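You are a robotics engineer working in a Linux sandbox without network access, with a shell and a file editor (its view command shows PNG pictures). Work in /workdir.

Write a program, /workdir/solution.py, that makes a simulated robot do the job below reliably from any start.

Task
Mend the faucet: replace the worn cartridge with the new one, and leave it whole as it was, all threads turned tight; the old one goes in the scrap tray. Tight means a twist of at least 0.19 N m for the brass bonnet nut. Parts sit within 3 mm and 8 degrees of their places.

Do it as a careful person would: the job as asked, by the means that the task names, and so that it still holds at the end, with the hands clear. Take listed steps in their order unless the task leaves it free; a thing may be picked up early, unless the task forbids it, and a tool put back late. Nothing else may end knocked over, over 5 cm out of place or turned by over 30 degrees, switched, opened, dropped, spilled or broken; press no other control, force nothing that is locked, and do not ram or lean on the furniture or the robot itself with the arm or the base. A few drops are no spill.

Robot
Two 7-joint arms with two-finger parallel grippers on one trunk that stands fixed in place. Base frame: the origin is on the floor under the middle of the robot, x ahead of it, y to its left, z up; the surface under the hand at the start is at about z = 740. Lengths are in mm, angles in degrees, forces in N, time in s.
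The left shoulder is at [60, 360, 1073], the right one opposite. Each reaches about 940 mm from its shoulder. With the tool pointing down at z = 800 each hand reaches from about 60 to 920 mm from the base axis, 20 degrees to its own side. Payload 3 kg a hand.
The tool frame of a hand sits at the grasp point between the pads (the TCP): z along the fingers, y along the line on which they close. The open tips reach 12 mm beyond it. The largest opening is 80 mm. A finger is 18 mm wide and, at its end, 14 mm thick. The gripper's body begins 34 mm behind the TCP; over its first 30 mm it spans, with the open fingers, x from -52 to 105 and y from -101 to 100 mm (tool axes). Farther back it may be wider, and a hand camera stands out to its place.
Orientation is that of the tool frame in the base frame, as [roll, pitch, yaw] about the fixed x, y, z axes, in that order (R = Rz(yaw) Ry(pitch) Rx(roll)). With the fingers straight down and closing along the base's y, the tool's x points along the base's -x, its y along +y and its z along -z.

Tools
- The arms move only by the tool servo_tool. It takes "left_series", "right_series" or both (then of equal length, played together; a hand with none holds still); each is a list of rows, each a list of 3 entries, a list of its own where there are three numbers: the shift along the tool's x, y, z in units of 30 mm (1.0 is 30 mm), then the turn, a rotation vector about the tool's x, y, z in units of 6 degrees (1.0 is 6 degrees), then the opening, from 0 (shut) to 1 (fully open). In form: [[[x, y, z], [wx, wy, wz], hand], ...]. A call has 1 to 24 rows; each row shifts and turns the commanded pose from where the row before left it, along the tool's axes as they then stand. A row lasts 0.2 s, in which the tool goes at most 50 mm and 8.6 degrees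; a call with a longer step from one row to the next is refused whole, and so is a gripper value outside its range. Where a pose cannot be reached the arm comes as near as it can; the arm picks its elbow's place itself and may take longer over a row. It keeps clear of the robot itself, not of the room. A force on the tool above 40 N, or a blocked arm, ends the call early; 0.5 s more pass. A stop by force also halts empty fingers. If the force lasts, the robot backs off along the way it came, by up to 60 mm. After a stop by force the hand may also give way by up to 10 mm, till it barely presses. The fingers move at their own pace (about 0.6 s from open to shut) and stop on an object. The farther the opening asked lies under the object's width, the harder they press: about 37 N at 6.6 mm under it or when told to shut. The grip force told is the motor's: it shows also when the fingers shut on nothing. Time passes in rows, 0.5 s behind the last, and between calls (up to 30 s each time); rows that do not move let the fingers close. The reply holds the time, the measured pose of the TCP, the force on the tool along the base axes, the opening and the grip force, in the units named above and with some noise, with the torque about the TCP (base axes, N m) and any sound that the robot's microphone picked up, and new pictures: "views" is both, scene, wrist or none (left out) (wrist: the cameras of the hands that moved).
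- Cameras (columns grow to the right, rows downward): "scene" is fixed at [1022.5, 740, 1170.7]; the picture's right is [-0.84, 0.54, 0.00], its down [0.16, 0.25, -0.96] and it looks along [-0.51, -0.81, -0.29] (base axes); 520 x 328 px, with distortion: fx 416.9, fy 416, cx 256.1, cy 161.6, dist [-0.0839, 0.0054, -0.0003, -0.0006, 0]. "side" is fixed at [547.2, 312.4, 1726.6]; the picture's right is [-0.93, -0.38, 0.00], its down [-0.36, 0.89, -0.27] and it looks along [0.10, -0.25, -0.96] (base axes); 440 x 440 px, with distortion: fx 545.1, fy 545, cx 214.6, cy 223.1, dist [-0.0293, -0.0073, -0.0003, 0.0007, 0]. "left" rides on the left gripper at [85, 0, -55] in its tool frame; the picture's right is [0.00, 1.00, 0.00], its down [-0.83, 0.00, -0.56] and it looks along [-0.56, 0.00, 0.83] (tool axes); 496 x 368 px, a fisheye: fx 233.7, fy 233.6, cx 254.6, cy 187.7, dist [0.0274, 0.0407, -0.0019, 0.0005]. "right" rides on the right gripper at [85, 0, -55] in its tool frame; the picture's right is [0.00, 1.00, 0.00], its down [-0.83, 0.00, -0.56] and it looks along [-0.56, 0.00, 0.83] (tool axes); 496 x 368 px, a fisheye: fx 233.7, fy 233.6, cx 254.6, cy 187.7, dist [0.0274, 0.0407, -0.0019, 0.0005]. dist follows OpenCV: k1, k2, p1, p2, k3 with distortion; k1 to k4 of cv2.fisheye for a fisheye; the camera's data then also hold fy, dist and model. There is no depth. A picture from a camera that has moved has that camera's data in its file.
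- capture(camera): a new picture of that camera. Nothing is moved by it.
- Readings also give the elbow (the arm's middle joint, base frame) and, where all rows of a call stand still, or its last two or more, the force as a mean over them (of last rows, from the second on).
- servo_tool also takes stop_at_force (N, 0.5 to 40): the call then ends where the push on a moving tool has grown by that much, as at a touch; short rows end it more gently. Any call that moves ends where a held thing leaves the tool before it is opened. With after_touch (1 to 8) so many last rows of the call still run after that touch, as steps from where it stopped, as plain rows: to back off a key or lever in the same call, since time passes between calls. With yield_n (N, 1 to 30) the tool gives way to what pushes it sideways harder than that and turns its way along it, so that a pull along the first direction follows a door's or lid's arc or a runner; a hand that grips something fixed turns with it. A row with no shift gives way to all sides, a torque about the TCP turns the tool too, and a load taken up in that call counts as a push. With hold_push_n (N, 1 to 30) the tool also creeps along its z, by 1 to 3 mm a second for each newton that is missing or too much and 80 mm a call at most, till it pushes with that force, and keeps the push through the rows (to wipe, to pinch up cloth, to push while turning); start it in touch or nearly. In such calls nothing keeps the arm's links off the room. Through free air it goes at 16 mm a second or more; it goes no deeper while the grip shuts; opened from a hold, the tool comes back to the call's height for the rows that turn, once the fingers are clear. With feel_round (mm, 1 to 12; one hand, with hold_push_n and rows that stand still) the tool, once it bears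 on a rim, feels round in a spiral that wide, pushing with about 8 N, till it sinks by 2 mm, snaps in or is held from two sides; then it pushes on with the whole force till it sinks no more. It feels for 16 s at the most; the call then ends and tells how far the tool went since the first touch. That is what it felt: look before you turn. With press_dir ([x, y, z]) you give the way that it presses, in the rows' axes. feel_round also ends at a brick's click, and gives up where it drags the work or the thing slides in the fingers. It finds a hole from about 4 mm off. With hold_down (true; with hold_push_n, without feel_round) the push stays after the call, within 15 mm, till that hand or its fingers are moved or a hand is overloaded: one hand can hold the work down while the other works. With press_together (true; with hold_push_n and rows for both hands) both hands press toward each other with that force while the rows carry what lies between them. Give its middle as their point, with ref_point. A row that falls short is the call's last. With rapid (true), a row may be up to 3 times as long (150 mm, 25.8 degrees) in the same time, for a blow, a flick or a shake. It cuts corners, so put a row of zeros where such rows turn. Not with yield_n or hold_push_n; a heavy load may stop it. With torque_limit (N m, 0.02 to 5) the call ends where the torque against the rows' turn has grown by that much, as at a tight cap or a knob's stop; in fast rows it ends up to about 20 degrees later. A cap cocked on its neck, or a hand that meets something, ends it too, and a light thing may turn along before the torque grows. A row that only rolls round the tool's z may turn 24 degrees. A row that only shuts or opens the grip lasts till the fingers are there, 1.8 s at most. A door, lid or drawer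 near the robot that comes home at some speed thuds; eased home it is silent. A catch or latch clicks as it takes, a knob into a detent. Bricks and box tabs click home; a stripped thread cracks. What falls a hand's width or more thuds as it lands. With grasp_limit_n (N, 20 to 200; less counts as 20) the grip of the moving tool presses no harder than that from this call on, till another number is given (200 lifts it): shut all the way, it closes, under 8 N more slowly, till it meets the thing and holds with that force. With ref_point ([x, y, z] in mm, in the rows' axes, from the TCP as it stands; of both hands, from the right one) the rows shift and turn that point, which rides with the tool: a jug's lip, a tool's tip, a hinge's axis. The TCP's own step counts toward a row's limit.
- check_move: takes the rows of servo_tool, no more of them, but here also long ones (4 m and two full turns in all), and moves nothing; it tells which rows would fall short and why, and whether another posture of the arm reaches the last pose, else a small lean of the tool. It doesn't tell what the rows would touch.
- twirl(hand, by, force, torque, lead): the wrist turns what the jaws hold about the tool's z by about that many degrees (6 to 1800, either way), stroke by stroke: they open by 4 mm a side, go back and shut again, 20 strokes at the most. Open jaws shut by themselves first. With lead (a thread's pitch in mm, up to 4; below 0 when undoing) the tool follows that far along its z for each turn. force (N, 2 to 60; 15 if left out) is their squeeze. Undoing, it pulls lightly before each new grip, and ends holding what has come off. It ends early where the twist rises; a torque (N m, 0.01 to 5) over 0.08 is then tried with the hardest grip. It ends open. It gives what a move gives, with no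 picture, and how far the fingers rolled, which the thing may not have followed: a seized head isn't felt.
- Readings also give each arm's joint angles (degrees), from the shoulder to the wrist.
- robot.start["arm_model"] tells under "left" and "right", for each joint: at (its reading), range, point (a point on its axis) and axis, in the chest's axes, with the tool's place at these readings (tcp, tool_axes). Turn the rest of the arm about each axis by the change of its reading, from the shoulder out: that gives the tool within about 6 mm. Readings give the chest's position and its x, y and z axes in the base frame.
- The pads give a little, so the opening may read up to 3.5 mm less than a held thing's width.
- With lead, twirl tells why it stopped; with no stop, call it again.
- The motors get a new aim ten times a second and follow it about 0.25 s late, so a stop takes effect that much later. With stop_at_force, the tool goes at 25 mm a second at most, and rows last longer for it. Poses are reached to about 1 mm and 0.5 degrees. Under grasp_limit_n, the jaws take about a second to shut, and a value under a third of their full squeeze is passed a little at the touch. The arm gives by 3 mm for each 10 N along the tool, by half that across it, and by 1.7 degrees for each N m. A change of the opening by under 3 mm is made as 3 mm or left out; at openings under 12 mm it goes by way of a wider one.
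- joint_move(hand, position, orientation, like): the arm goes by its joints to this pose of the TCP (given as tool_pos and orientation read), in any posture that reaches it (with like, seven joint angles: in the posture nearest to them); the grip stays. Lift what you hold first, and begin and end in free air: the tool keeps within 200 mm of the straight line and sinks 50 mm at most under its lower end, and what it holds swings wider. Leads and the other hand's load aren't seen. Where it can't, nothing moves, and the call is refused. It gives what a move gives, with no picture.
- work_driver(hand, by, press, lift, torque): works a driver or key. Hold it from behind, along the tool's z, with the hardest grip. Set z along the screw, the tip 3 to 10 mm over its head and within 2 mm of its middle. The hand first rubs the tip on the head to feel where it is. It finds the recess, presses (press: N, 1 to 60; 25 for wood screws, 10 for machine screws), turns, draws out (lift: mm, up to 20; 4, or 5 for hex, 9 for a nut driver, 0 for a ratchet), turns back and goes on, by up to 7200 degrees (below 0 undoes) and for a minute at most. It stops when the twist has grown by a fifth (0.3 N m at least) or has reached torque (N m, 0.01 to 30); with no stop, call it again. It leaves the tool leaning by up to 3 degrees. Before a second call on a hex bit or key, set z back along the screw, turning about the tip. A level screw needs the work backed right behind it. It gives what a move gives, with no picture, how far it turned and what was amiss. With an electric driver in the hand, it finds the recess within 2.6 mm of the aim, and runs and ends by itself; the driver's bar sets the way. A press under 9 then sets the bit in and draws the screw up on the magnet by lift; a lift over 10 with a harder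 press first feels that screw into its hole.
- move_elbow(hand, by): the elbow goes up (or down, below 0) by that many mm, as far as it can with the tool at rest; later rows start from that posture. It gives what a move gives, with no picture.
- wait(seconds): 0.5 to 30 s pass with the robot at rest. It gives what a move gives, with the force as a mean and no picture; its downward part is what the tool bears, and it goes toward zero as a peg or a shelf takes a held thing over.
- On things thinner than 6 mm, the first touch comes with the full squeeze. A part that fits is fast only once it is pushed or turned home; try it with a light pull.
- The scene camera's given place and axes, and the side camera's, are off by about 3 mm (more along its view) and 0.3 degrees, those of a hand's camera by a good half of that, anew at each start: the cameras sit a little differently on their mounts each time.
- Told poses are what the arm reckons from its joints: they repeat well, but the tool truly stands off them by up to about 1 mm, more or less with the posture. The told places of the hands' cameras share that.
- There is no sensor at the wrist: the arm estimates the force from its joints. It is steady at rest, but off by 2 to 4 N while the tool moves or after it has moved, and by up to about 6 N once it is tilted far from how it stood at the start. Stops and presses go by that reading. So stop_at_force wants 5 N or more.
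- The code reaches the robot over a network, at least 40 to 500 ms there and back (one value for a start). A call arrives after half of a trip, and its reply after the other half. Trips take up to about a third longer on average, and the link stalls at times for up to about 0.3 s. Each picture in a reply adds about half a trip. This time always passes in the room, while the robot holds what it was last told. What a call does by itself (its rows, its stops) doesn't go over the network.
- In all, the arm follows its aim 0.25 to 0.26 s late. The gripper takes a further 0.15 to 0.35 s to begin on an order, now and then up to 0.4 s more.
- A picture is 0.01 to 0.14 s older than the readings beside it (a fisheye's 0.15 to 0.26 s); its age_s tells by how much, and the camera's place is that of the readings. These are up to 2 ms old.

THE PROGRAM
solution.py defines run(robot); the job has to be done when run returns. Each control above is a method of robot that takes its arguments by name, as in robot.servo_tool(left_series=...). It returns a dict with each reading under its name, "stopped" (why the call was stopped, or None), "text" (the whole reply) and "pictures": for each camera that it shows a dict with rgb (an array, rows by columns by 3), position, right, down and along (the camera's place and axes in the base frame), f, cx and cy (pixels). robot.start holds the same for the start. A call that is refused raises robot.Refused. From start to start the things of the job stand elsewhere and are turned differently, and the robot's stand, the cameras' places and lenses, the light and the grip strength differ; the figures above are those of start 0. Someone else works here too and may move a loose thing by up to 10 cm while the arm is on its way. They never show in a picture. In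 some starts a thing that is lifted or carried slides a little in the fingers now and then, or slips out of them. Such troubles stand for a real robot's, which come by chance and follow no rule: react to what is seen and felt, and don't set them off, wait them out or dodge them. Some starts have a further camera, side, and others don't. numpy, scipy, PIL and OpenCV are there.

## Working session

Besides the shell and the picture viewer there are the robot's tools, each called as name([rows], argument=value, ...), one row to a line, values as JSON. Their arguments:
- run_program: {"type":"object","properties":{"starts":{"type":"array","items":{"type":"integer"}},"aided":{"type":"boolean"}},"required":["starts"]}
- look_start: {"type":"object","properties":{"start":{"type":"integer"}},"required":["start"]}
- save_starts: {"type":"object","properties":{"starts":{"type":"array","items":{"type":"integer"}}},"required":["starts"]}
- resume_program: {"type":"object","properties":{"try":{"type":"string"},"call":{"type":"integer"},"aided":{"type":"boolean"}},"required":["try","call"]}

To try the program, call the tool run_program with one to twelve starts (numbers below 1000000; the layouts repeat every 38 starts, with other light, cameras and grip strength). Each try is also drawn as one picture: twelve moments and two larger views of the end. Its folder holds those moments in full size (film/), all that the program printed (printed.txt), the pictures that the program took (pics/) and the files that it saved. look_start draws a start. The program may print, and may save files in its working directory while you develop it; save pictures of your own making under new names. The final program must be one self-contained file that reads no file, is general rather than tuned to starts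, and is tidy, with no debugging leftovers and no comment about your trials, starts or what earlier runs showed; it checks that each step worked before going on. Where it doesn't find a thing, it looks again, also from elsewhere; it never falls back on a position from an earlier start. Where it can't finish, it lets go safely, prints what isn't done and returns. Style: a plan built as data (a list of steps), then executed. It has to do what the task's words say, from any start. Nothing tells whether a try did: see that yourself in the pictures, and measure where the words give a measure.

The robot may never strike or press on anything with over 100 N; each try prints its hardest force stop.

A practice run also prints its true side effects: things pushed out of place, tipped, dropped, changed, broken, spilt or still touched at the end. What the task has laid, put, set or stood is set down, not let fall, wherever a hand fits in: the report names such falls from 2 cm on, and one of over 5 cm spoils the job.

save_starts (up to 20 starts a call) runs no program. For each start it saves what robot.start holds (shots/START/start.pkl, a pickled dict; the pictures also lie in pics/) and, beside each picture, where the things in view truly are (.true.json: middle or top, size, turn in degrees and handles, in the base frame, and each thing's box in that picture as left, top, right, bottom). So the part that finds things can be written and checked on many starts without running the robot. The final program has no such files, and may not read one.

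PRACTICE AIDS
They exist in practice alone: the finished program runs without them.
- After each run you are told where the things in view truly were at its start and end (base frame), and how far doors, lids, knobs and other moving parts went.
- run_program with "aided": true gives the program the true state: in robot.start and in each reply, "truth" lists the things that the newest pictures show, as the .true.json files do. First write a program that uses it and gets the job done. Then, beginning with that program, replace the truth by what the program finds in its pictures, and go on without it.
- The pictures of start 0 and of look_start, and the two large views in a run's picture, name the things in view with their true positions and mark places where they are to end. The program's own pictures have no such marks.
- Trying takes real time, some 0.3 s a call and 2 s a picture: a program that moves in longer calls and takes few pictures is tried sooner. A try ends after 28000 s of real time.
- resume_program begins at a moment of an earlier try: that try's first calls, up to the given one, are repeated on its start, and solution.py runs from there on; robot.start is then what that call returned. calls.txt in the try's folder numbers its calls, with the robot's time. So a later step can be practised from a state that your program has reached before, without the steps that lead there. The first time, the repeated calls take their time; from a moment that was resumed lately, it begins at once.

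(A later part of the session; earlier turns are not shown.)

```bash
cd /workdir; ls; wc -l dev/core.py; sed -n 1,420p dev/core.py
```

```text
__pycache__
cal0.npy
cam.py
crops.py
dev
layouts.py
lib.py
mont.py
pics
runs
shots
solution.py
start0
t1.py
t10.py
t11.py
t12.py
t13.py
t14.py
t15.py
t16.py
t17.py
t18.py
t19.py
t2.py
t20.py
t21.py
t22.py
t23.py
t24.py
t25.py
t26.py
t27.py
t28.py
t29.py
t3.py
t30.py
t31.py
t4.py
t5.py
t6.py
t7.py
t8.py
t9.py
tools_dump.py
tr.sh
view
1411 dev/core.py
"""Mends the faucet: strips it, swaps the cartridge and builds it up again.

One arm does the work and its hand camera does the seeing. Lengths are in mm and angles in
degrees. A hand's heading is the bearing along which its camera looks; a part's yaw equals
the spout's bearing when the part sits in the faucet.
"""
from collections import namedtuple
from copy import copy
from functools import lru_cache
from itertools import combinations, product

import cv2
import numpy as np
from scipy.optimize import least_squares, minimize
from scipy.spatial.transform import Rotation

BENCH_Z, TRAY_Z, PLATE_Z, MOUTH_Z = 740.0, 744.0, 757.0, 820.0
GUARD_Z = 835.0  # under this height the hand feels its way
TRAVEL_Z = 935.0  # a hand with its load clears the faucet
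HIGH_Z = 1050.0  # a hand clears the leaflet
WRIST_PLAY = 140.0
STEEP = 25.0  # a hand that leans more than this comes straight down, not along its fingers
UP = np.array([0.0, 0.0, 1.0])

# Colours are ranges of log(red / green) and log(green / blue).
RED = (0.55, 9), (-9, 0.7)
BLUE = (-9, -0.05), (-9, -0.1)
BRASS = (0, 0.6), (0.65, 9)
CHROME = (-0.3, 0.35), (-0.3, 0.45)
BROWN = (0, 0.55), (0.1, 0.75)

Part = namedtuple("Part", [
    "name", "radius", "height", "colour",
    "seat", "entry",  # the height of its foot when it is home, and where it meets its guide
    "slack", "push",  # how far over its seat it may rest, and the force that takes it home
    "grip", "width",  # where the jaws take it, over its foot, and their gap there
    "jaw_step",  # the turn from one way of gripping it to the next
    "waists",  # where the jaws take it when it lies on its side, and on its head
    "rights",  # the tilt from which it falls back onto its foot
    "profile",  # (radius, height) of the corners of its section
    "rims",  # (radius, height, first, last angle from the camera's side) of the edges that show upright
    "sides",  # (radius, from, to height) of the walls that show beside the jaws
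    "skin"])  # (radius, height) at which its colour shows

LEVER = Part("lever", 23, 42, CHROME, seat=861, entry=876, slack=6, push=12, grip=21, width=44.7, jaw_step=180,
             waists=(6, 7), rights=40, profile=((5, 0), (22.5, 0), (22.5, 24), (17.8, 28), (0, 28), (0, 15), (5, 15)),
             rims=((17.8, 28, 0, 180), (22.5, 24, 0, 180), (22.5, 0, 0, 65)), sides=((22.5, 1, 12),), skin=(13, 28))
DOME = Part("dome", 28, 48, CHROME, seat=810, entry=854, slack=8, push=26, grip=38, width=54.8, jaw_step=15,
            waists=(31, 15), rights=33,
            profile=((27, 0), (28, 0), (28, 44.5), (24.8, 48), (13.5, 48), (13.5, 45), (26, 45)),
            rims=((13.5, 48, 0, 180), (24.8, 48, 0, 180), (28, 44.5, 0, 180), (28, 0, 0, 65)),
            sides=((28, 1, 28),), skin=(19, 48))
NUT = Part("nut", 25, 42, BRASS, seat=812, entry=840, slack=7.5, push=0, grip=32, width=47.6, jaw_step=15,
           waists=(27, 14), rights=33,
           profile=((20.5, 0), (24.8, 0), (24.8, 39), (23.7, 41), (12.5, 41), (12.5, 37), (20.5, 37)),
           rims=((12.5, 41, 0, 180), (23.7, 41, 0, 180), (24.8, 0, 0, 65)), sides=((24.8, 1, 22),), skin=(18, 41))
RING = Part("ring", 17, 9, RED, seat=840, entry=851, slack=4, push=0, grip=14.5, width=32.7, jaw_step=15,
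            waists=(6, 2), rights=60, profile=((12, 0), (17, 0), (17, 8.3), (12, 8.3)),
            rims=((12, 8.3, 0, 180), (17, 8.3, 0, 180), (17, 0, 0, 65), (12, 0, 115, 180)), sides=(), skin=(14.5, 8.3))
NEW = Part("new cartridge", 20, 74, BLUE, seat=802, entry=820, slack=11, push=26, grip=64, width=9, jaw_step=90,
           waists=(30, 14), rights=16,
           profile=((0, 0), (17.3, 0), (17.3, 38), (11.8, 38), (11.8, 48.5), (5.3, 48.5), (5.3, 74), (0, 74)),
           rims=((17.3, 0.5, 0, 65), (17.3, 38, 0, 110), (11.8, 48.5, 0, 90), (11.8, 38, 0, 65)),
           sides=((17.3, 1, 38), (11.8, 40, 48)), skin=(17.3, 28))
WORN = NEW._replace(name="worn cartridge", colour=BROWN)

TRAY_HALF, TRAY_HEIGHT, PLATE_HALF = np.array([55.0, 42.5]), 25.0, np.array([70.0, 50.0])
SPOUT_LENGTH, SPOUT_RADIUS, HANDLE_LENGTH = 178.0, 10.0, 92.0
HANDLE = np.linspace([[26, -8, 26], [26, 8, 26]], [[90, -8, 37], [90, 8, 37]], 20).reshape(-1, 3)  # its long edges
DOTS = {"red": (1.6, 7, 28.1), "blue": (1.6, -7, 28.1)}  # on the lever's cap
SCREWS = [(u, v, PLATE_Z) for u in (-57, 57) for v in (-37, 37)]

# The share of a part's outline that has to show: to be worth a look, at its known place, or elsewhere.
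GLIMPSED, FOUND, SURE = 0.2, 0.33, 0.42
# N m: what a loose nut may read, what has to show for a tight one, and what is aimed at.
FREE_TWIST, TIGHT, FULL_TWIST = 0.11, 0.26, 0.40

Place = namedtuple("Place", "foot yaw")
Pose = namedtuple("Pose", "middle axes")  # of a part that may lie any way
# How a part sits in the jaws: its foot from the TCP, the lean at which it is upright, its yaw from the heading.
Hold = namedtuple("Hold", "part offset pitch yaw width")


class Mishap(Exception):
    """A step went wrong and may be tried again."""


# ---------------------------------------------------------------- geometry

def wrap(angle):
    return (angle + 180.0) % 360.0 - 180.0


def along(angle):
    """Level unit vectors with these bearings."""
    angle = np.radians(angle)
    return np.stack([np.cos(angle), np.sin(angle), np.zeros_like(angle)], -1)


def bearing(vector):
    return np.degrees(np.arctan2(vector[..., 1], vector[..., 0]))


def span(vector):
    """Length as seen from above."""
    return np.hypot(vector[..., 0], vector[..., 1])


def unit(vector):
    return vector / (np.linalg.norm(vector, axis=-1, keepdims=True) + 1e-9)


def at_height(point, z):
    return np.array([point[0], point[1], z], float)


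def upright_axes(yaw, lean=0.0):
    """Axes turned by yaw, with the lower end swung toward that bearing by lean."""
    yaw, lean = np.broadcast_arrays(yaw, np.radians(lean))
    ahead, cos, sin = along(yaw), np.cos(lean)[..., None], np.sin(lean)[..., None]
    return np.stack([ahead * cos + UP * sin, along(yaw + 90), UP * cos - ahead * sin], -1)


def tool_axes(heading, lean=0.0):
    return upright_axes(heading, lean) * [-1, 1, -1]


def way_up(heading, lean):
    """How a hand in this posture goes when it rises by one millimetre."""
    back = upright_axes(heading, lean * (np.abs(lean) < STEEP))[..., 2]
    return back / back[..., 2:]


def middle_height(part):
    return max(z for _, z in part.profile) / 2


def extent(part, height, tilt):
    """How far the part, tilted so, reaches under the point at that height on its axis."""
    (radius, z), tilt = np.transpose(part.profile), np.radians(tilt)[..., None]
    return (radius * np.abs(np.sin(tilt)) + (height - z) * np.cos(tilt)).max(-1)


def hand_extent(lean):
    """How high the TCP has to stay over the bench, for the finger tips and for the gripper's body."""
    sin, cos = np.abs(np.sin(np.radians(lean))), np.cos(np.radians(lean))
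    return np.maximum(12 * cos + 9 * sin + 1.5, np.where(lean > 0, 98, 53) * sin - 45 * cos + 11)


def in_batches(function, *arrays, size=8000):
    return np.concatenate([function(*(a[at:at + size] for a in arrays)) for at in range(0, len(arrays[0]), size)])


def placed(points, place):
    """Points of a thing's own frame in the base frame."""
    return np.asarray(points, float) @ upright_axes(place.yaw).T + place.foot


def grid(centre, half, pitch):
    steps = np.arange(-(half // pitch), half // pitch + 1) * pitch
    x, y = np.meshgrid(steps, steps)
    return np.dstack([x, y, np.zeros_like(x)]) + centre


def circle(radius, z, count=16):
    return radius * along(np.arange(count) * 360 / count) + z * UP


def rectangle(half, z, count=13):
    x, y = np.meshgrid(*np.linspace(-half, half, count).T)
    rim = np.pad(np.zeros((count - 2, count - 2), bool), 1, constant_values=True)
    return np.column_stack([x[rim], y[rim], np.full(rim.sum(), z)])


def inside(points, place, half):
    return (np.abs((points - place.foot) @ upright_axes(place.yaw))[..., :2] < half).all(-1)


# ---------------------------------------------------------------- pictures

class Picture:
    def __init__(self, data, mount=np.zeros(6)):
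        self.rgb = data["rgb"]
        self.focal = np.array([data["f"], data.get("fy", data["f"])])
        self.centre = np.array([data["cx"], data["cy"]])
        self.dist = np.array(data.get("dist", np.zeros(5)), float)
        self.fisheye = data.get("model") == "fisheye"
        u, _, vt = np.linalg.svd([data["right"], data["down"], data["along"]])
        self.told = np.array(data["position"], float), u @ vt
        self.remount(mount)

        smooth = cv2.GaussianBlur(self.rgb.astype(np.float32), (0, 0), 0.7)
        self.tint = -np.diff(np.log(smooth + 4), axis=2)
        self.features = {"red": self.tint[..., 0], "blue": -self.tint.sum(2), "grey": -self.tint[..., 1]}

        # Edge directions as doubled angles, so that dark-to-light and light-to-dark agree.
        level = cv2.GaussianBlur(smooth.mean(2), (0, 0), 3)[..., None] + 25
        slope = (cv2.Sobel(smooth, -1, 1, 0) + 1j * cv2.Sobel(smooth, -1, 0, 1)) / (8 * level)
        edges = (slope ** 2).sum(2)
        edges /= cv2.dilate(np.abs(edges), np.ones((3, 3))) + 0.025 ** 2
        self.edges = np.dstack([edges.real, edges.imag]).astype(np.float32)

        # The part of a hand camera's picture that the gripper leaves free.
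        x, y = np.moveaxis((np.dstack(np.indices(self.rgb.shape[:2])[::-1]) - self.centre) / self.focal, 2, 0)
        fingers = (y > 0.22) & (np.abs(x) > 0.3) & (np.abs(x) < 0.31 + 1.4 * y)
        self.clear = np.float32((np.hypot(x, y) < 1.15) & (y < 0.52) & ~fingers)

    def remount(self, mount):
        """Corrects the told pose of the camera by a shift and a turn in its own axes."""
        place, axes = self.told
        self.place = place + mount[:3] @ axes
        self.axes = Rotation.from_rotvec(mount[3:], degrees=True).as_matrix() @ axes

    def fisheye_radius(self, angle):
        return angle * np.polyval([*self.dist[3::-1], 1], angle * angle)

    def project(self, points):
        q = (np.asarray(points, float) - self.place) @ self.axes.T
        if self.fisheye:
            r = span(q) + 1e-9
            scale = self.fisheye_radius(np.minimum(np.arctan2(r, q[..., 2]), 1.5)) / r
            return q[..., :2] * scale[..., None] * self.focal + self.centre
        flat = np.clip(q[..., :2] / np.maximum(q[..., 2:], 1e-3), -1.2, 1.2)
        scale = np.polyval([self.dist[1], self.dist[0], 1], span(flat) ** 2)
        return flat * scale[..., None] * self.focal + self.centre

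    def rays(self, pixels):
        flat = (pixels - self.centre) / self.focal
        radius, table = span(flat) + 1e-9, np.linspace(0, 1.5, 300)
        angle = np.interp(radius, self.fisheye_radius(table), table)
        return np.column_stack([flat * (np.sin(angle) / radius)[:, None], np.cos(angle)]) @ self.axes

    def sample(self, image, points):
        """The image's values at a two-dimensional array of points."""
        return cv2.remap(np.asarray(image, np.float32), self.project(points).astype(np.float32), None, cv2.INTER_CUBIC)

    def shows(self, points):
        return self.sample(self.clear, points.reshape(-1, 1, 3)).reshape(points.shape[:-1]) > 0.9

    def edge_score(self, outline, feet, axes):
        """For each pose, the share of the outline that lies along edges of the picture."""
        points, ahead = (feet[:, None] + ends @ np.swapaxes(axes, -1, -2) for ends in outline)
        way = (self.project(ahead) - self.project(points)) @ [1, 1j]
        return (self.sample(self.edges, points) @ [1, -1j] * -(way / (np.abs(way) + 1e-9)) ** 2).real.mean(1)


def has_colour(tint, colour):
    low, high = np.transpose(colour)
    return ((tint > low) & (tint < high)).all(-1)


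def outline(part, distance=85.0, spacing=6.0):
    """Short pieces of the part's visible edges, for a camera that far off toward +x."""
    points, ways = [], []
    for radius, z, first, last in part.rims:
        angles = np.outer([1, -1], np.arange(first + spacing / 2, last, spacing)).ravel()
        points.append(radius * along(angles) + z * UP)
        ways.append(along(angles + 90))
    for (radius, low, high), sign in product(part.sides, (1, -1)):
        heights = np.arange(low, high, spacing / 3)[:, None]
        points.append(radius * along(sign * np.degrees(np.arccos(radius / max(distance, radius)))) + heights * UP)
        ways.append(np.ones_like(heights) * UP)
    points = np.concatenate(points)
    return points, points + 0.1 * np.concatenate(ways)


def polish(score, starts):
    """Climbs from each start to the top of score; gives the highest top and where it is."""
    tops = [minimize(lambda x: -score(x[None])[0], start, method="Nelder-Mead",
                     options={"initial_simplex": start + 0.6 * np.eye(len(start) + 1, len(start), -1),
                              "xatol": 0.03, "fatol": 2e-3}) for start in starts]
    best = min(tops, key=lambda top: top.fun)
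    return -best.fun, best.x


def distinct_best(scores, points, apart, count):
    """The indices of the best scores whose points lie apart."""
    for _ in range(count):
        best = scores.argmax()
        scores = np.where(np.linalg.norm(points - points[best], axis=1) < apart, -1, scores)
        yield best


def find_standing(picture, part, feet):
    """The score and the foot of the part standing upright near one of these feet."""
    def facing(feet):
        return upright_axes(bearing(picture.place - feet))

    def coloured(feet):
        skin = part.skin[0] * along(np.array([-50.0, -25, 0, 25, 50])) + part.skin[1] * UP
        tint = picture.sample(picture.tint, feet[:, None] + skin @ np.swapaxes(facing(feet), 1, 2))
        return has_colour(np.median(tint, 1), part.colour) & tint.any(2).all(1)

    feet = feet.reshape(-1, 3)
    feet = feet[in_batches(coloured, feet)]
    if not len(feet):
        return 0.0, None
    rough, tops = outline(part, spacing=15.0), []
    scores = in_batches(lambda some: picture.edge_score(rough, some, facing(some)), feet)
    for foot in feet[list(distinct_best(scores, feet, 1.2, 6))]:
        fine, axes = outline(part, span(picture.place - foot)), facing(foot)
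        score, shift = polish(lambda xy: picture.edge_score(fine, foot + xy @ np.eye(2, 3), axes), [np.zeros(2)])
        tops.append((score, foot + [*shift, 0]))
    return max(tops, key=lambda top: top[0])


@lru_cache(None)
def silhouette(part, angle, spacing):
    """Short pieces of the edges, about the part's middle, that show from that far off its axis toward +x."""
    profile, middle = np.array(part.profile, float), middle_height(part) * UP
    eye, points, ways = middle + 240 * upright_axes(180.0, angle)[:, 2], [], []
    for (radius, z), (next_radius, next_z) in zip(profile, np.roll(profile, -1, 0)):
        angles = np.linspace(0, 360, round(2 * np.pi * radius / spacing), endpoint=False)
        points.append(radius * along(angles) + z * UP)
        ways.append(along(angles + 90))
        for sign in (1, -1) if next_radius == radius < eye[0] else ():
            heights = np.arange(z + spacing / 2, next_z, spacing)[:, None]
            points.append(radius * along(sign * np.degrees(np.arccos(radius / eye[0]))) + heights * UP)
            ways.append(np.ones_like(heights) * UP)
    points, ways = np.concatenate(points), np.concatenate(ways)
    sight = unit(eye - points)
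    paths = np.float32(10 * (points[:, None] + sight[:, None] * np.arange(1.5, 80, 0.5)[:, None]))
    section = cv2.erode(cv2.fillPoly(np.zeros((800, 300), np.uint8), [np.int32(10 * profile + [0, 5])], 1), np.ones((5, 5)))
    hidden = cv2.remap(section, span(paths), paths[..., 2] + 5, cv2.INTER_NEAREST).any(1)
    shown = ~hidden & (np.abs((sight * ways).sum(1)) < 0.85)
    return points[shown] - middle, points[shown] - middle + 0.1 * ways[shown]


def pose_scores(pictures, part, middles, axes, spacing, with_handle=False):
    """For each pose, the share of the part's edges that shows in the pictures which have it in view."""
    total, views, ups = 0, 0.5, axes[:, :, 2]
    for picture in pictures:
        sight = unit(picture.place - middles)
        cos = (sight * ups).sum(1)
        ahead = unit(sight - cos[:, None] * ups)
        facing, angles = np.stack([ahead, np.cross(ups, ahead), ups], -1), np.round(np.degrees(np.arccos(cos)) / 5) * 5
        shown, scores = picture.shows(middles), np.zeros(len(middles))
        for angle in np.unique(angles[shown]):
            some = shown & (angles == angle)
            scores[some] = picture.edge_score(silhouette(part, angle, spacing), middles[some], facing[some])
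        if with_handle:
            points = HANDLE - middle_height(part) * UP
            scores = 0.7 * scores + 0.3 * picture.edge_score((points, points + [0.1, 0, 0.017]), middles, axes)
        total, views = total + scores * shown, views + shown
    return total / views


def find_lying(pictures, part, ground):
    """The score and the pose of the part that rests any way up near one of these points."""
    def coloured(ground):
        probes = ground[:, None] + circle(0.75 * part.radius, min(part.radius, part.height), 8)
        shares = [has_colour(p.sample(p.tint, probes), part.colour).mean(1) * p.shows(ground) for p in pictures]
        return np.max(shares, 0) > 0.45

    def posed(x):
        return middle + 2 * x[:, :3], start @ Rotation.from_rotvec(5 * x[:, 3:], degrees=True).as_matrix()

    ground = ground[in_batches(coloured, ground)]
    if not len(ground):
        return 0.0, None
    on_side = product(range(0, 360, 15), (90, 109) if part.width < part.radius else (90,))
    yaws, tilts = np.array([(0, 0), (0, 180), *on_side], float).T
    middles = (ground[:, None] + extent(part, middle_height(part), tilts)[:, None] * UP).reshape(-1, 3)
    axes = np.tile(upright_axes(yaws, tilts), (len(ground), 1, 1))
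    scores, tops = in_batches(lambda *poses: pose_scores(pictures, part, *poses, 7.0), middles, axes), []
    for best in distinct_best(scores, np.hstack([middles, 15 * axes[:, :, 2]]), 8, 10):
        middle, rolled = middles[best], axes[best] @ upright_axes(np.arange(0.0, 360.0, 2.0))
        start = rolled[pose_scores(pictures, part, np.tile(middle, (len(rolled), 1)), rolled, 7.0, part is LEVER).argmax()]
        score, x = polish(lambda x: pose_scores(pictures, part, *posed(x), 3.0, part is LEVER), [np.zeros(6)])
        tops.append((score, Pose(*(a[0] for a in posed(x[None])))))
    return max(tops, key=lambda top: top[0])


def find_held(picture, hold, tcp, axes):
    """The score, the foot's offset from the TCP and the pitch of a part in the jaws."""
    level_axes, edges = axes * [-1, 1, -1], outline(hold.part)

    def offsets(x):
        return (x[:, :3] - hold.part.grip * UP) * [-1, -1, 1]

    def score(x):
        part_axes = level_axes @ upright_axes(0.0, -x[:, 3]) * [-1, -1, 1]
        feet = tcp + np.einsum("nij,nj->ni", part_axes, x[:, :3] - hold.part.grip * UP)
        sunk = np.abs(offsets(x)[:, 2] - hold.offset[2])
        return picture.edge_score(edges, feet, part_axes) - 0.02 * np.minimum(sunk, 2)

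    tries = np.array(list(product(np.arange(-7, 7.1, 0.7), [0], np.arange(-7, 7.1, 0.7),
                                  hold.pitch + np.arange(-14, 14.1, 1.0))))
    best, x = polish(score, tries[np.argsort(-score(tries))[:4]])
    return best, offsets(x[None])[0], x[3]


def dot_scores(picture, foot, axes):
    """How well each whole degree of yaw fits the line between the lever's red and blue dots."""
    cap = foot + axes[:, 2] * DOTS["red"][2]
    red, blue = (find_mark(picture, colour, cap, 12) for colour in DOTS)
    if red is None or blue is None or abs(span(red - blue) - 14) > 2.5:
        return np.zeros(360)
    return along(np.arange(360.0) + 90) @ (red - blue) / 14


def rib_scores(picture, foot, axes):
    """How well the new cartridge's rib stands out of its body for each whole degree of yaw."""
    rib = np.array(list(product([-2, 0, 2], [-19.2], [2, 8, 14, 20, 24])))
    points = rib @ np.swapaxes(upright_axes(np.arange(360.0)), 1, 2)
    eye = (picture.place - foot) @ axes
    sight = (points - eye) / (points[..., 2:] - eye[2])
    beside_body = np.all([span(eye + sight * (z - eye[2])) > 18.2 for z in range(0, 40, 2)], 0)
    blue = picture.sample(picture.features["blue"], foot + points @ axes.T)
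    return (np.clip(blue / 0.4, -1, 1) * beside_body).sum(1) / (beside_body.sum(1) + 1)


def peak_yaw(scores):
    """The middle of the highest hump of scores given for 0, 1, ... 359 degrees."""
    best = np.argmax(sum(np.roll(scores, shift) for shift in range(-8, 9)))
    near = np.arange(best - 25, best + 26)
    weights = np.maximum(scores[near % 360] - (scores[best] + np.median(scores)) / 2, 0) + 1e-9
    return np.average(near, weights=weights)
```

```bash
cd /workdir; sed -n 420,900p dev/core.py
```

```text
def rough_tray(pictures):
    points = grid([550, 0, BENCH_Z + 15], 900, 6.0)
    votes = sum(cv2.blur(p.sample(p.tint[..., 0] > 0.7, points), (13, 13)) for p in pictures)
    return at_height(points.reshape(-1, 3)[votes.argmax()], BENCH_Z)


def find_tray(pictures, centre, half, yaws=range(0, 180, 4)):
    """The score and the place of the red tray, at most half from centre."""
    pitch = 2.0
    points, near = grid(at_height(centre, BENCH_Z), half + 84, pitch), grid(np.zeros(3), 84, pitch)
    masks = [np.where(p.clear, has_colour(p.tint, RED), 0.4) for p in pictures]
    red = np.mean([np.minimum(*(p.sample(mask, points + z * UP) for z in (2, TRAY_HEIGHT - 2)))
                   for p, mask in zip(pictures, masks)], 0)
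    tops = []
    for yaw in yaws:
        floor, border = (inside(near, Place(np.zeros(3), yaw), TRAY_HALF + margin) for margin in (0, 14))
        border &= ~floor
        match = cv2.GaussianBlur(cv2.filter2D(red, -1, floor / floor.sum() - border / border.sum()), (0, 0), 1)
        match[span(points - centre) > half] = 0
        tops.append((match.max(), Place(points.reshape(-1, 3)[match.argmax()], yaw)))
    return max(tops, key=lambda top: top[0])


def blobs(image, radius):
    """How far each pixel stands above a ring around it."""
    size = round(radius)
    ring = cv2.circle(np.zeros((2 * size + 1, 2 * size + 1), np.uint8), (size, size), size, 1)
    image = cv2.GaussianBlur(image, (0, 0), radius / 5)
    return np.maximum(image - cv2.dilate(image, ring), 0)


def find_faucet(pictures, centre):
    """The score and the place of the faucet, by the dots on its lever and the screws in its plate."""
    pitch, small = 1.5, np.ones((3, 3))
    cap, plate = (grid(at_height(centre, z), 350, pitch) for z in (LEVER.seat + DOTS["red"][2], PLATE_Z))
    dots = [{colour: cv2.dilate(blobs(p.sample(p.features[colour], cap), 6 / pitch), small) for colour in DOTS}
            for p in pictures]
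    screws = 0
    for picture in pictures:
        grey = picture.sample(picture.features["grey"], plate)
        on_plate = cv2.blur(grey, (15, 15)) < -0.3
        screws += cv2.dilate(np.minimum(blobs(grey, 7.5 / pitch), 0.08) * on_plate, np.ones((5, 5)))

    def shifted(image, point, yaw):
        x, y, _ = upright_axes(yaw) @ point / pitch
        return cv2.warpAffine(image, np.float32([[1, 0, -x], [0, 1, -y]]), image.shape[::-1])

    tops = []
    for yaw in np.arange(0.0, 360.0, 5.0):
        pairs = (np.minimum(*(shifted(seen[colour], DOTS[colour], yaw) for colour in DOTS)) for seen in dots)
        match = sum(cv2.dilate(np.minimum(pair, 0.12), small) for pair in pairs)
        match = cv2.GaussianBlur(match * sum(np.sqrt(shifted(screws, screw, yaw)) for screw in SCREWS), (0, 0), 1)
        tops.append((match.max(), Place(at_height(cap.reshape(-1, 3)[match.argmax()], 0), yaw)))
    return max(tops, key=lambda top: top[0])


def find_mark(picture, colour, point, search):
    """Where a coloured dot or a grey screw shows near this point and at its height, or None."""
    pitch, size = 0.25, 7 if colour == "grey" else 5
    points = grid(point, search + 3 * size, pitch)
    feature = picture.sample(picture.features[colour], points)
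    contrast = cv2.GaussianBlur(feature, (0, 0), size / 4 / pitch) - cv2.GaussianBlur(feature, (0, 0), size / 2 / pitch)
    near = span(points - point) < search
    strength = contrast[near].max()
    if strength < (0.03 if colour == "grey" else 0.045):
        return None
    mark = np.average(points[near], 0, np.maximum(contrast[near] - 0.8 * strength, 0))
    if colour == "grey" and picture.sample(picture.features[colour], mark + circle(8, 0, 32)[None]).max() > -0.27:
        return None
    return mark


def measure_faucet(pictures, rough):
    """The faucet's exact place and the camera's mount, from the marks seen all round."""
    marks = [(colour, np.add(dot, LEVER.seat * UP)) for colour, dot in DOTS.items()]
    marks += [("grey", np.array(screw)) for screw in SCREWS]
    spread = np.array([2, 2, 2, 0.17, 0.17, 0.17, 10, 10, 5, 0.7, 0.5, 0.5])

    def faucet(x):
        return Place(rough.foot + [x[6], x[7], 0], rough.yaw + x[8])

    def where(x, colour, point):
        return placed(point + (colour != "grey") * x[9:], faucet(x))

    def misses(x):
        for picture in pictures:
            picture.remount(x[:6])
        return np.concatenate([(p.project(where(x, *mark)) - pixel) / 0.3 for p, mark, pixel in seen] + [x / spread])

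    x = np.zeros(12)
    for search in (8, 3):
        seen = [(p, mark, find_mark(p, mark[0], where(x, *mark), search)) for p, mark in product(pictures, marks)]
        seen = [(p, mark, p.project(point)) for p, mark, point in seen if point is not None]
        x = least_squares(misses, x, loss="soft_l1").x
        close = np.linalg.norm(misses(x)[:-12].reshape(-1, 2), axis=1) < 4
    if close.sum() < 12 or close.mean() < 0.7:
        raise Mishap("the marks on the faucet don't agree")
    return faucet(x), x[:6]


def find_free_bench(pictures, centre):
    """Points of the bench, and the room around each that has the bench's own colour."""
    pitch = 3.0
    points = grid(at_height(centre, BENCH_Z), 420, pitch)
    votes, views = np.zeros((2, *points.shape[:2]))
    for picture in pictures:
        tint, seen = picture.sample(picture.tint, points), picture.sample(picture.clear, points) > 0.9
        wood = seen & (np.abs(span(points - centre) - 120) < 40) & has_colour(tint, ((0.1, 0.38), (0.27, 0.55)))
        if wood.sum() > 100:
            votes += seen & (np.abs(tint - np.median(tint[wood], 0) - [0, 0.01]) < [0.08, 0.1]).all(2)
            views += seen
    free = cv2.medianBlur(((votes > 0.6 * views) & (views > 1)).astype(np.uint8), 5)
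    room = cv2.distanceTransform(np.pad(free, 1), cv2.DIST_L2, 5)[1:-1, 1:-1] * pitch
    return points[::4, ::4].reshape(-1, 3), room[::4, ::4].ravel()


def find_leaflet(pictures, centre):
    """A point of the leaflet's sloping face and its normal, from its print; None if there is none."""
    sift, views, cloud = cv2.SIFT_create(contrastThreshold=0.015), [], [np.zeros((0, 3))]
    for picture in pictures:
        keys, looks = sift.detectAndCompute(cv2.cvtColor(picture.rgb, cv2.COLOR_RGB2GRAY), np.uint8(picture.clear))
        if len(keys) > 1:
            views.append((picture.place, picture.rays(cv2.KeyPoint_convert(keys)), looks))
    for (eye_a, rays_a, looks_a), (eye_b, rays_b, looks_b) in combinations(views, 2):
        pairs = [best for best, second in cv2.BFMatcher().knnMatch(looks_a, looks_b, 2)
                 if best.distance < 0.8 * second.distance]
        a, b = rays_a[[pair.queryIdx for pair in pairs]], rays_b[[pair.trainIdx for pair in pairs]]
        normal = np.cross(a, b)
        spread = (normal ** 2).sum(1) + 1e-12
        far_a, far_b = ((np.cross(eye_b - eye_a, ray) * normal).sum(1) / spread for ray in (b, a))
        on_a, on_b = eye_a + a * far_a[:, None], eye_b + b * far_b[:, None]
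        cloud.append(on_a[(np.minimum(far_a, far_b) > 50) & (spread > 0.02) & (np.linalg.norm(on_a - on_b, axis=1) < 3)])
    cloud = np.concatenate(cloud)
    away = span(cloud - centre)
    cloud = cloud[(cloud[:, 2] > BENCH_Z + 30) & (cloud[:, 2] < HIGH_Z) & (away > 100) & (away < 480)]
    if len(cloud) < 20:
        return None
    a, b, c = cloud[np.random.default_rng(0).integers(len(cloud), size=(3, 2000))]
    normals = np.cross(b - a, c - a)
    normals /= np.linalg.norm(normals, axis=1, keepdims=True) + 1e-9
    on_face = np.abs(np.einsum("tpi,ti->tp", cloud - a[:, None], normals)) < 4
    face = cloud[on_face[np.argmax(on_face.sum(1) * (np.abs(np.abs(normals[:, 2]) - 0.5) < 0.2))]]
    if len(face) < 20:
        return None
    normal = np.linalg.svd(face - face.mean(0), full_matrices=False)[2][2]
    return face.mean(0), normal * np.sign(normal[2])


# ---------------------------------------------------------------- the arm

class Arm:
    """Moves one hand to absolute poses: a position, a heading and a lean."""

    def __init__(self, robot, side):
        self.robot, self.side, self.reply = robot, side, robot.start
        self.sign = 1 if side == "left" else -1
        self.shoulder = np.add(robot.start["arm_model"][side]["point"][0], robot.start["chest position"])
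        self.opening = float(self.reading("finger_gap"))
        self.aim_here()
        self.camera = (robot.start["pictures"][side]["position"] - self.pos) @ self.reckoned[1]
        self.mount = np.zeros(6)
        self.idle_twists = []  # what the arm reads as a twist when there is none

    def reading(self, name):
        return np.array(self.reply[f"{self.side}_{name}"], float)

    def measured(self):
        """The position and the axes of the tool."""
        return self.reading("tool_pos"), Rotation.from_euler("xyz", self.reading("orientation"), degrees=True).as_matrix()

    def twist(self):
        return self.reading("torque")[2] - np.median(self.idle_twists[-80:])

    def measured_pose(self):
        pos, axes = self.measured()
        rough = bearing(pos - self.shoulder) + self.sign * self.reading("joint angles")[6]
        return np.array([*pos, rough + wrap(bearing(axes[:, 1]) - 90 - rough), np.degrees(np.arcsin(-axes[2, 0]))])

    def aim_at(self, pose):
        self.pos, self.heading, self.lean = pose[:3], *pose[3:]
        self.reckoned = self.pos, tool_axes(self.heading, self.lean)  # where the rows so far put the tool

    def aim_here(self):
        self.aim_at(self.measured_pose())
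        self.reckoned = self.measured()

    def mid_heading(self, pos):
        """The heading at which the wrist is in the middle of its range."""
        return bearing(pos - self.shoulder) - 45 * self.sign

    def wrist_turn(self, pos, heading):
        return wrap(heading - self.mid_heading(pos))

    def spare_reach(self, pos, axes=tool_axes(0.0)):
        wrist = np.einsum("...i,...ij->...j", pos - self.shoulder, axes) - [0, 0, 207]
        return 718 - np.hypot(span(wrist) - 88, wrist[..., 2])

    def nearest_reachable(self, pos, spare):
        pos = np.array(pos, float)
        while self.spare_reach(pos) < spare:
            pos -= along(bearing(pos - self.shoulder))
        return pos

    def row_to(self, pose):
        pos, axes = self.reckoned
        self.aim_at(pose)
        spin = Rotation.from_matrix(axes.T @ self.reckoned[1]).as_rotvec(degrees=True)
        return [np.round((self.pos - pos) @ axes / 30, 6).tolist(), np.round(spin / 6, 6).tolist(), min(self.opening / 80, 1.0)]

    def move(self, pos=None, heading=None, lean=None, step=35.0, turn=7.5, rest=0, loaded=False, **options):
        """Goes in rows of at most step mm and turn degrees; tells whether a stop that was asked for ended it.

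        Half of what the tool ends off its aim is made up for in the next move, unless it is loaded.
        """
        start = np.array([*self.pos, self.heading, self.lean])
        way = np.array([*(self.pos if pos is None else pos), self.heading if heading is None else heading,
                        self.lean if lean is None else lean]) - start
        count = int(np.ceil(max(np.linalg.norm(way[:3]) / step, np.linalg.norm(way[3:]) / turn, 1)))
        poses = start + way * np.minimum(np.arange(1, count + rest + 1) / count, 1)[:, None]
        for some in np.split(poses, range(24, len(poses), 24)):
            self.reply = self.robot.servo_tool(**{f"{self.side}_series": [self.row_to(pose) for pose in some]}, **options)
            stopped = self.reply["stopped"] or "out of reach" * ("out of reach" in self.reply["text"])
            if stopped and "asked" not in stopped:
                self.aim_here()
                raise Mishap(f"the arm was stopped ({stopped})")
            if stopped:
                self.aim_at(start + way * ((self.measured_pose() - start) @ way) / (way @ way + 1e-9))
                if "torque_limit" in options:
                    self.reckoned = self.measured()
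                return True
        if not loaded:
            self.idle_twists.append(self.reading("torque")[2])
            (pos, axes), (true_pos, true_axes) = self.reckoned, self.measured()
            self.reckoned = (pos + true_pos) / 2, Rotation.from_matrix([axes, true_axes]).mean().as_matrix()
        return False

    def lift_elbow(self):
        """Undoes the elbow's drift to the side."""
        self.reply = self.robot.move_elbow(hand=self.side, by=200)

    def can_reach(self, pos, heading, lean):
        """Asks the robot whether the hand gets over this pose upright, leans there and comes down."""
        ghost, above = copy(self), at_height(pos, TRAVEL_Z)
        corners = np.array([[*self.pos, self.heading, self.lean], [*above, heading, 0], [*above, heading, lean],
                            [*pos, heading, lean]])
        poses = np.concatenate([np.linspace(a, b, 7)[1:] for a, b in zip(corners, corners[1:])])
        reply = self.robot.check_move(**{f"{self.side}_series": [ghost.row_to(pose) for pose in poses]})
        return "short" not in reply["text"]

    def feel_round(self, push, width):
        """Presses straight down and feels round for a hole."""
        self.reply = self.robot.servo_tool(**{f"{self.side}_series": [[[0, 0, 0], [0, 0, 0], self.opening / 80]] * 2},
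                                           hold_push_n=push, feel_round=width, press_dir=(-UP @ self.reckoned[1]).tolist())
        self.aim_at(np.array([*self.reading("tool_pos"), self.heading, self.lean]))

    def set_jaws(self, opening):
        """Opens or shuts the jaws, and tells their gap."""
        self.opening = opening
        self.reply = self.robot.servo_tool(**{f"{self.side}_series": [[[0, 0, 0], [0, 0, 0], opening / 80]]})
        return self.reading("finger_gap")

    def look(self):
        pos, axes = self.measured()
        data = self.robot.capture(camera=self.side)["pictures"][self.side]
        return Picture({**data, "position": pos + axes @ self.camera}, self.mount)


# ---------------------------------------------------------------- the bench

def jaw_opening(part):
    return part.width + 23


def hand_shape(opening):
    """Rounded boxes in the tool frame: from x, to x, half y, rounding, lower end."""
    return [(-4, 4, opening / 2 + 9, 5, 12), (-5, 5, opening / 2 + 21, 6, -6), (-32, 85, 81, 20, -34)]


def upright_shape(part):
    """The hand with an upright part between its open jaws."""
    handle = HANDLE_LENGTH - part.radius if part is LEVER else 0
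    return hand_shape(jaw_opening(part)) + [(-handle, handle, 0, part.radius, part.grip)]


def top_points(part):
    """The top of a part, as points in its own frame."""
    if part.width < part.radius:
        return np.concatenate([circle(part.radius, 38), circle(12, 49), circle(6.5, part.height)])
    handle = np.linspace([30, 0, part.height], [HANDLE_LENGTH, 0, part.height], 8 if part is LEVER else 0)
    return np.concatenate([circle(part.radius, part.height), handle + [0, 8, 0], handle - [0, 8, 0]])


class Bench:
    """Knows what stands where, and chooses hand poses that keep clear of it."""

    def __init__(self, arm, faucet, tray, pictures):
        self.arm, self.faucet, self.tray = arm, faucet, tray
        self.spots, self.room = find_free_bench(pictures, faucet.foot)
        self.leaflet = find_leaflet(pictures, faucet.foot)
        self.places = {part: self.seat(part) for part in (LEVER, DOME, NUT, RING, WORN)}
        self.failed = []  # the headings of grasps that came to nothing

    def seat(self, part):
        return Place(at_height(self.faucet.foot, part.seat), self.faucet.yaw)

    def on_faucet(self, part):
        return part in self.places and span(self.places[part].foot - self.faucet.foot) < 15

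    def in_tray(self, part):
        return part in self.places and inside(self.places[part].foot, self.tray, TRAY_HALF)

    def ground(self, part, centre, half, pitch, but=()):
        """Points around centre on which the part could rest."""
        points = grid(at_height(centre, BENCH_Z), half, pitch)
        points[inside(points, self.tray, TRAY_HALF), 2] = TRAY_Z
        points[inside(points, self.faucet, PLATE_HALF), 2] = PLATE_Z
        others = [self.faucet.foot, *but] + [place.foot for other, place in self.places.items() if other is not part]
        return points[np.all([span(points - foot) > 30 for foot in others], 0)]

    def off_leaflet(self, pos):
        """The position, raised till the hand can turn there clear of the leaflet."""
        if not self.leaflet:
            return pos
        point, normal = self.leaflet
        return at_height(pos, np.clip(pos[2] + (95 - (pos - point) @ normal) / normal[2], pos[2], HIGH_Z))

    def follow(self, picture):
        """Notes where the loose things in the picture stand; tells whether one has moved."""
        moved = False
        score, tray = find_tray([picture], self.tray.foot, 130)
        if score > max(find_tray([picture], self.tray.foot, 3, [self.tray.yaw])[0] + 0.1, 0.6):
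            moved, self.tray = True, tray
        for part, place in self.places.items():
            if self.on_faucet(part) or not picture.shows(place.foot):
                continue
            score, foot = find_standing(picture, part, grid(place.foot, 6, 1.0))
            if score < FOUND:
                score, foot = find_standing(picture, part, self.ground(part, place.foot, 130, 1.5))
                if score < SURE:
                    continue
            shifted = span(foot - place.foot) > 6
            self.places[part] = Place(foot, None if shifted and part.jaw_step > 15 else place.yaw)
            moved |= shifted
        return moved

    def obstacles(self, but):
        """Points on top of all that a hand coming down could meet."""
        spout = np.linspace([30, 0, 0], [SPOUT_LENGTH, 0, 0], 20)[:, None] + circle(SPOUT_RADIUS, MOUTH_Z + 2, 4)
        fixed = [spout.reshape(-1, 3), circle(28, MOUTH_Z), rectangle(PLATE_HALF, PLATE_Z)]
        points = [placed(np.concatenate(fixed), self.faucet), placed(rectangle(TRAY_HALF - 2, TRAY_HEIGHT), self.tray)]
        points += [placed(top_points(part), Place(place.foot, place.yaw or 0.0))
                   for part, place in self.places.items() if part is not but]
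        return np.concatenate(points)

    def clearance(self, part, shape, tcp, heading, lean):
        """The least room around the shape on its way down to each pose, and in the camera's view of the part."""
        axes, obstacles = tool_axes(heading, lean), self.obstacles(part)
        if np.abs(lean).max() > STEEP:
            obstacles = np.concatenate([obstacles - depth * UP for depth in (0, 30, 60)])
            obstacles = obstacles[obstacles[:, 2] > BENCH_Z]

        def room(x, y, z, back, front, half, rounding, end):
            aside = np.hypot(x - np.clip(x, back, front), y - np.clip(y, -half, half)) - rounding
            return np.maximum(aside, z - end).min(1)

        def least_room(tcp, axes):
            local = np.moveaxis((obstacles - tcp[:, None]) @ axes, 2, 0)
            in_view = np.maximum(room(*local, 0, 45, 0, part.radius, part.grip - 28) + 12, 4)
            return np.min([room(*local, *box) for box in shape] + [in_view], 0)

        least = in_batches(least_room, tcp, axes, size=1000)
        if self.leaflet:
            point, normal = self.leaflet
            x, y, z = (normal @ axes).T
            for back, front, half, rounding, end in shape + [(0, 0, 0, 110, -200)]:
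                nearest = np.minimum(back * x, front * x) - half * np.abs(y) - rounding * np.hypot(x, y) + end * z
                least = np.minimum(least, (tcp - point) @ normal + nearest)
        return least

    def best_pose(self, part, shape, tcp, heading, lean, merit, wanted):
        """Of these poses the one that is reached, has the room wanted and has the most merit."""
        arm = self.arm
        turn, axes = arm.wrist_turn(tcp, heading), tool_axes(heading, lean)
        above = tcp + way_up(heading, lean) * (TRAVEL_Z - tcp[:, 2:])
        spare = np.minimum(arm.spare_reach(tcp, axes), arm.spare_reach(above, axes))
        spare = np.where(np.abs(lean) > STEEP, np.minimum(spare, arm.spare_reach(above)), spare)
        merit = merit - np.abs(turn) / 100 + np.minimum(spare, 15) / 3 + np.minimum(span(tcp - arm.shoulder) - 380, 0) / 10
        usable = (np.abs(turn) <= WRIST_PLAY) & (spare > 0) & np.isfinite(merit)
        if not usable.any():
            raise Mishap(f"there is no place for the {part.name} within reach")
        tcp, heading, lean, merit = (a[usable] for a in (tcp, arm.mid_heading(tcp) + turn, lean, merit))
        room = self.clearance(part, shape, tcp, heading, lean)
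        merit = np.where(room > -5, merit + np.minimum(room, wanted) + 3 * np.minimum(room - 3, 0), -np.inf)
        while np.isfinite(merit.max()):
            best = merit.argmax()
            if abs(lean[best]) < STEEP or arm.can_reach(tcp[best], heading[best], lean[best]):
                return tcp[best], heading[best], lean[best]
            merit[(np.abs(heading - heading[best]) < 20) & (lean / lean[best] > 0.9) & (span(tcp - tcp[best]) < 80)] = -np.inf
        raise Mishap(f"there is no room for the hand with the {part.name}")

    def shunned(self, heading):
        return sum(np.abs(wrap(heading - failed)) < 40 for failed in self.failed)

    def grasp_pose(self, part):
        """A pose that grips the part, if possible so that it can go straight onto the faucet."""
        foot, yaw = self.places[part]
        skews = (0, -8, 8, -16, 16) if part.jaw_step > 15 else (0,)
        turn, skew, lean = np.array(list(product(np.arange(0.0, 360.0, part.jaw_step), skews, range(-24, 25, 8)))).T
        fits = np.abs(self.arm.wrist_turn(self.faucet.foot, self.faucet.yaw + turn)) <= WRIST_PLAY
        tcp = foot + part.grip * UP + np.abs(lean)[:, None] * UP * (part is RING) / 6
        heading = yaw + turn + skew
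        merit = 8 * fits - 9 * self.shunned(heading) - np.abs(skew) / 4 - np.abs(lean) / 2
        return self.best_pose(part, upright_shape(part), tcp, heading, lean, merit, 15)

    def lying_grasp(self, part, pose):
        """A pose that grips a fallen part across its axis and leans toward its top, and the hold that it gives."""
        heading, lean = np.array(list(product(range(0, 360, 3), range(-52, 33, 4))), float).T
        handle, _, up = pose.axes.T
        waist = part.waists[int(up[2] < -0.7)]
        yaw = bearing(handle) - heading if part is LEVER and up[2] < -0.7 else np.full_like(heading, 90)
        askew, skew = np.abs(along(heading + 90) @ up), np.abs(yaw % 180 - 90)
        pitch = wrap(lean - np.degrees(np.arctan2(-along(heading) @ up, up[2])))
        back = np.maximum(extent(part, waist, 180 - pitch) - 29, 3)
        tcp = pose.middle + (waist - middle_height(part)) * up - back[:, None] * tool_axes(heading, lean)[..., 2]
        floor = pose.middle[2] - extent(part, middle_height(part), np.degrees(np.arccos(up[2])))
        possible = (askew < 0.2) & (back < 7) & (tcp[:, 2] > floor + hand_extent(lean))
        possible &= (part is not LEVER) | (np.abs(np.abs(pitch) - 42) > 22)  # the fingers pass the handle
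        left_over = np.where(skew < 12, np.maximum(np.maximum(pitch - 30, -50 - pitch), 5) + skew, 160 + np.abs(lean))
        merit = np.where(possible, -left_over / 2 - np.abs(lean) / 20 - 30 * askew - 9 * self.shunned(heading), -np.inf)
        width = 2 * max(radius for radius, _ in part.profile)
        grasp = self.best_pose(part, hand_shape(min(width + 23, 80)), tcp, heading, lean, merit, 10)
        best = np.argmin(np.abs(wrap(heading - grasp[1])) + np.abs(lean - grasp[2]))
        offset = -waist * UP + back[best] * tool_axes(0.0, pitch[best])[:, 2]
        return grasp, Hold(part, offset, pitch[best], yaw[best], width)

    def free_spots(self, radius):
        """Spots near the faucet with that much free bench round them, and their merit."""
        away = span(self.spots - self.faucet.foot)
        apart = np.min([span(self.spots - place.foot) for place in self.places.values()], 0, initial=90)
        merit = 7 * np.sqrt(np.clip(self.room - radius, 0, 40)) + apart / 2 - away / 12
        free = (self.room > radius + 10) & (away > 100) & (away < 300) & ~inside(self.spots, self.tray, TRAY_HALF)
        return self.spots[free], merit[free]

    def parking_pose(self, hold):
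        """A pose that stands the held part upright on free bench near the faucet."""
        spots, merit = self.free_spots(hold.part.radius)
        spot, turn = (a.ravel() for a in np.meshgrid(range(len(spots)), np.arange(-180.0, 180.0, 30.0)))
        heading = self.arm.heading + turn
        tcp = spots[spot] - upright_axes(heading) @ hold.offset
        return self.best_pose(hold.part, upright_shape(hold.part), tcp, heading, np.full(len(tcp), hold.pitch),
                              merit[spot] - np.abs(turn) / 60, 28)

    def tipping_pose(self, hold):
        """A pose on free bench from which a part gripped lying falls onto its foot, or else onto its side."""
        part, leans, skew = hold.part, np.arange(-56.0, 37.0, 2.0), hold.yaw % 180 - 90
        tilts = wrap(leans - hold.pitch)
        heights = extent(part, 0, tilts) - (upright_axes(0.0, tilts) @ hold.offset)[:, 2]
        miss = np.where(abs(tilts) < part.rights, np.maximum(abs(tilts), part.rights / 3) - 100, abs(abs(tilts) - 90))
        if abs(skew) >= 12:  # the lever's handle would be in the way, so it is only moved
            miss = -abs(tilts)
        best = np.argmin(np.where(heights > hand_extent(leans), miss + abs(leans) / 10, np.inf))
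        spots, merit = self.free_spots(middle_height(part) + 5)
        spot, heading = (a.ravel() for a in np.meshgrid(range(len(spots)), np.arange(0.0, 360.0, 20.0)))
        tcp, lean, merit = spots[spot] + heights[best] * UP, np.full(len(spot), leans[best]), merit[spot]
        x, y, _ = 15 + np.abs(along(hold.yaw)) * (part is LEVER) * (HANDLE_LENGTH - 35)
        hand = hand_shape(hold.width + 16)
        if abs(tilts[best]) > part.rights:  # the next grip will lean toward its top
            again = heading + skew, np.full(len(spot), 28.0 if tilts[best] > 0 else -45.0)
            merit = merit + np.minimum(self.clearance(part, hand, tcp, *again), 20)
            merit += np.minimum(self.arm.spare_reach(tcp, tool_axes(*again)) - 15, 0)
        return self.best_pose(part, hand + [(-x, x, y, 22, 30)], tcp, heading, lean, merit, 20)

    def tray_pose(self, hold):
        """A pose that stands the held part in the tray, leaning where that is needed to reach it."""
        u, v, heading, lean = np.array(list(product(range(-28, 29, 7), range(-16, 17, 8), range(0, 360, 20),
                                                    range(-24, 25, 6))), float).T
        tilt = lean - hold.pitch
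        feet = placed(np.column_stack([u, v, TRAY_Z - BENCH_Z + 17 * np.abs(np.sin(np.radians(tilt)))]), self.tray)
        tcp = feet - upright_axes(heading, tilt) @ hold.offset
        merit = -np.abs(tilt) / 2 - np.hypot(u, v) / 10
```

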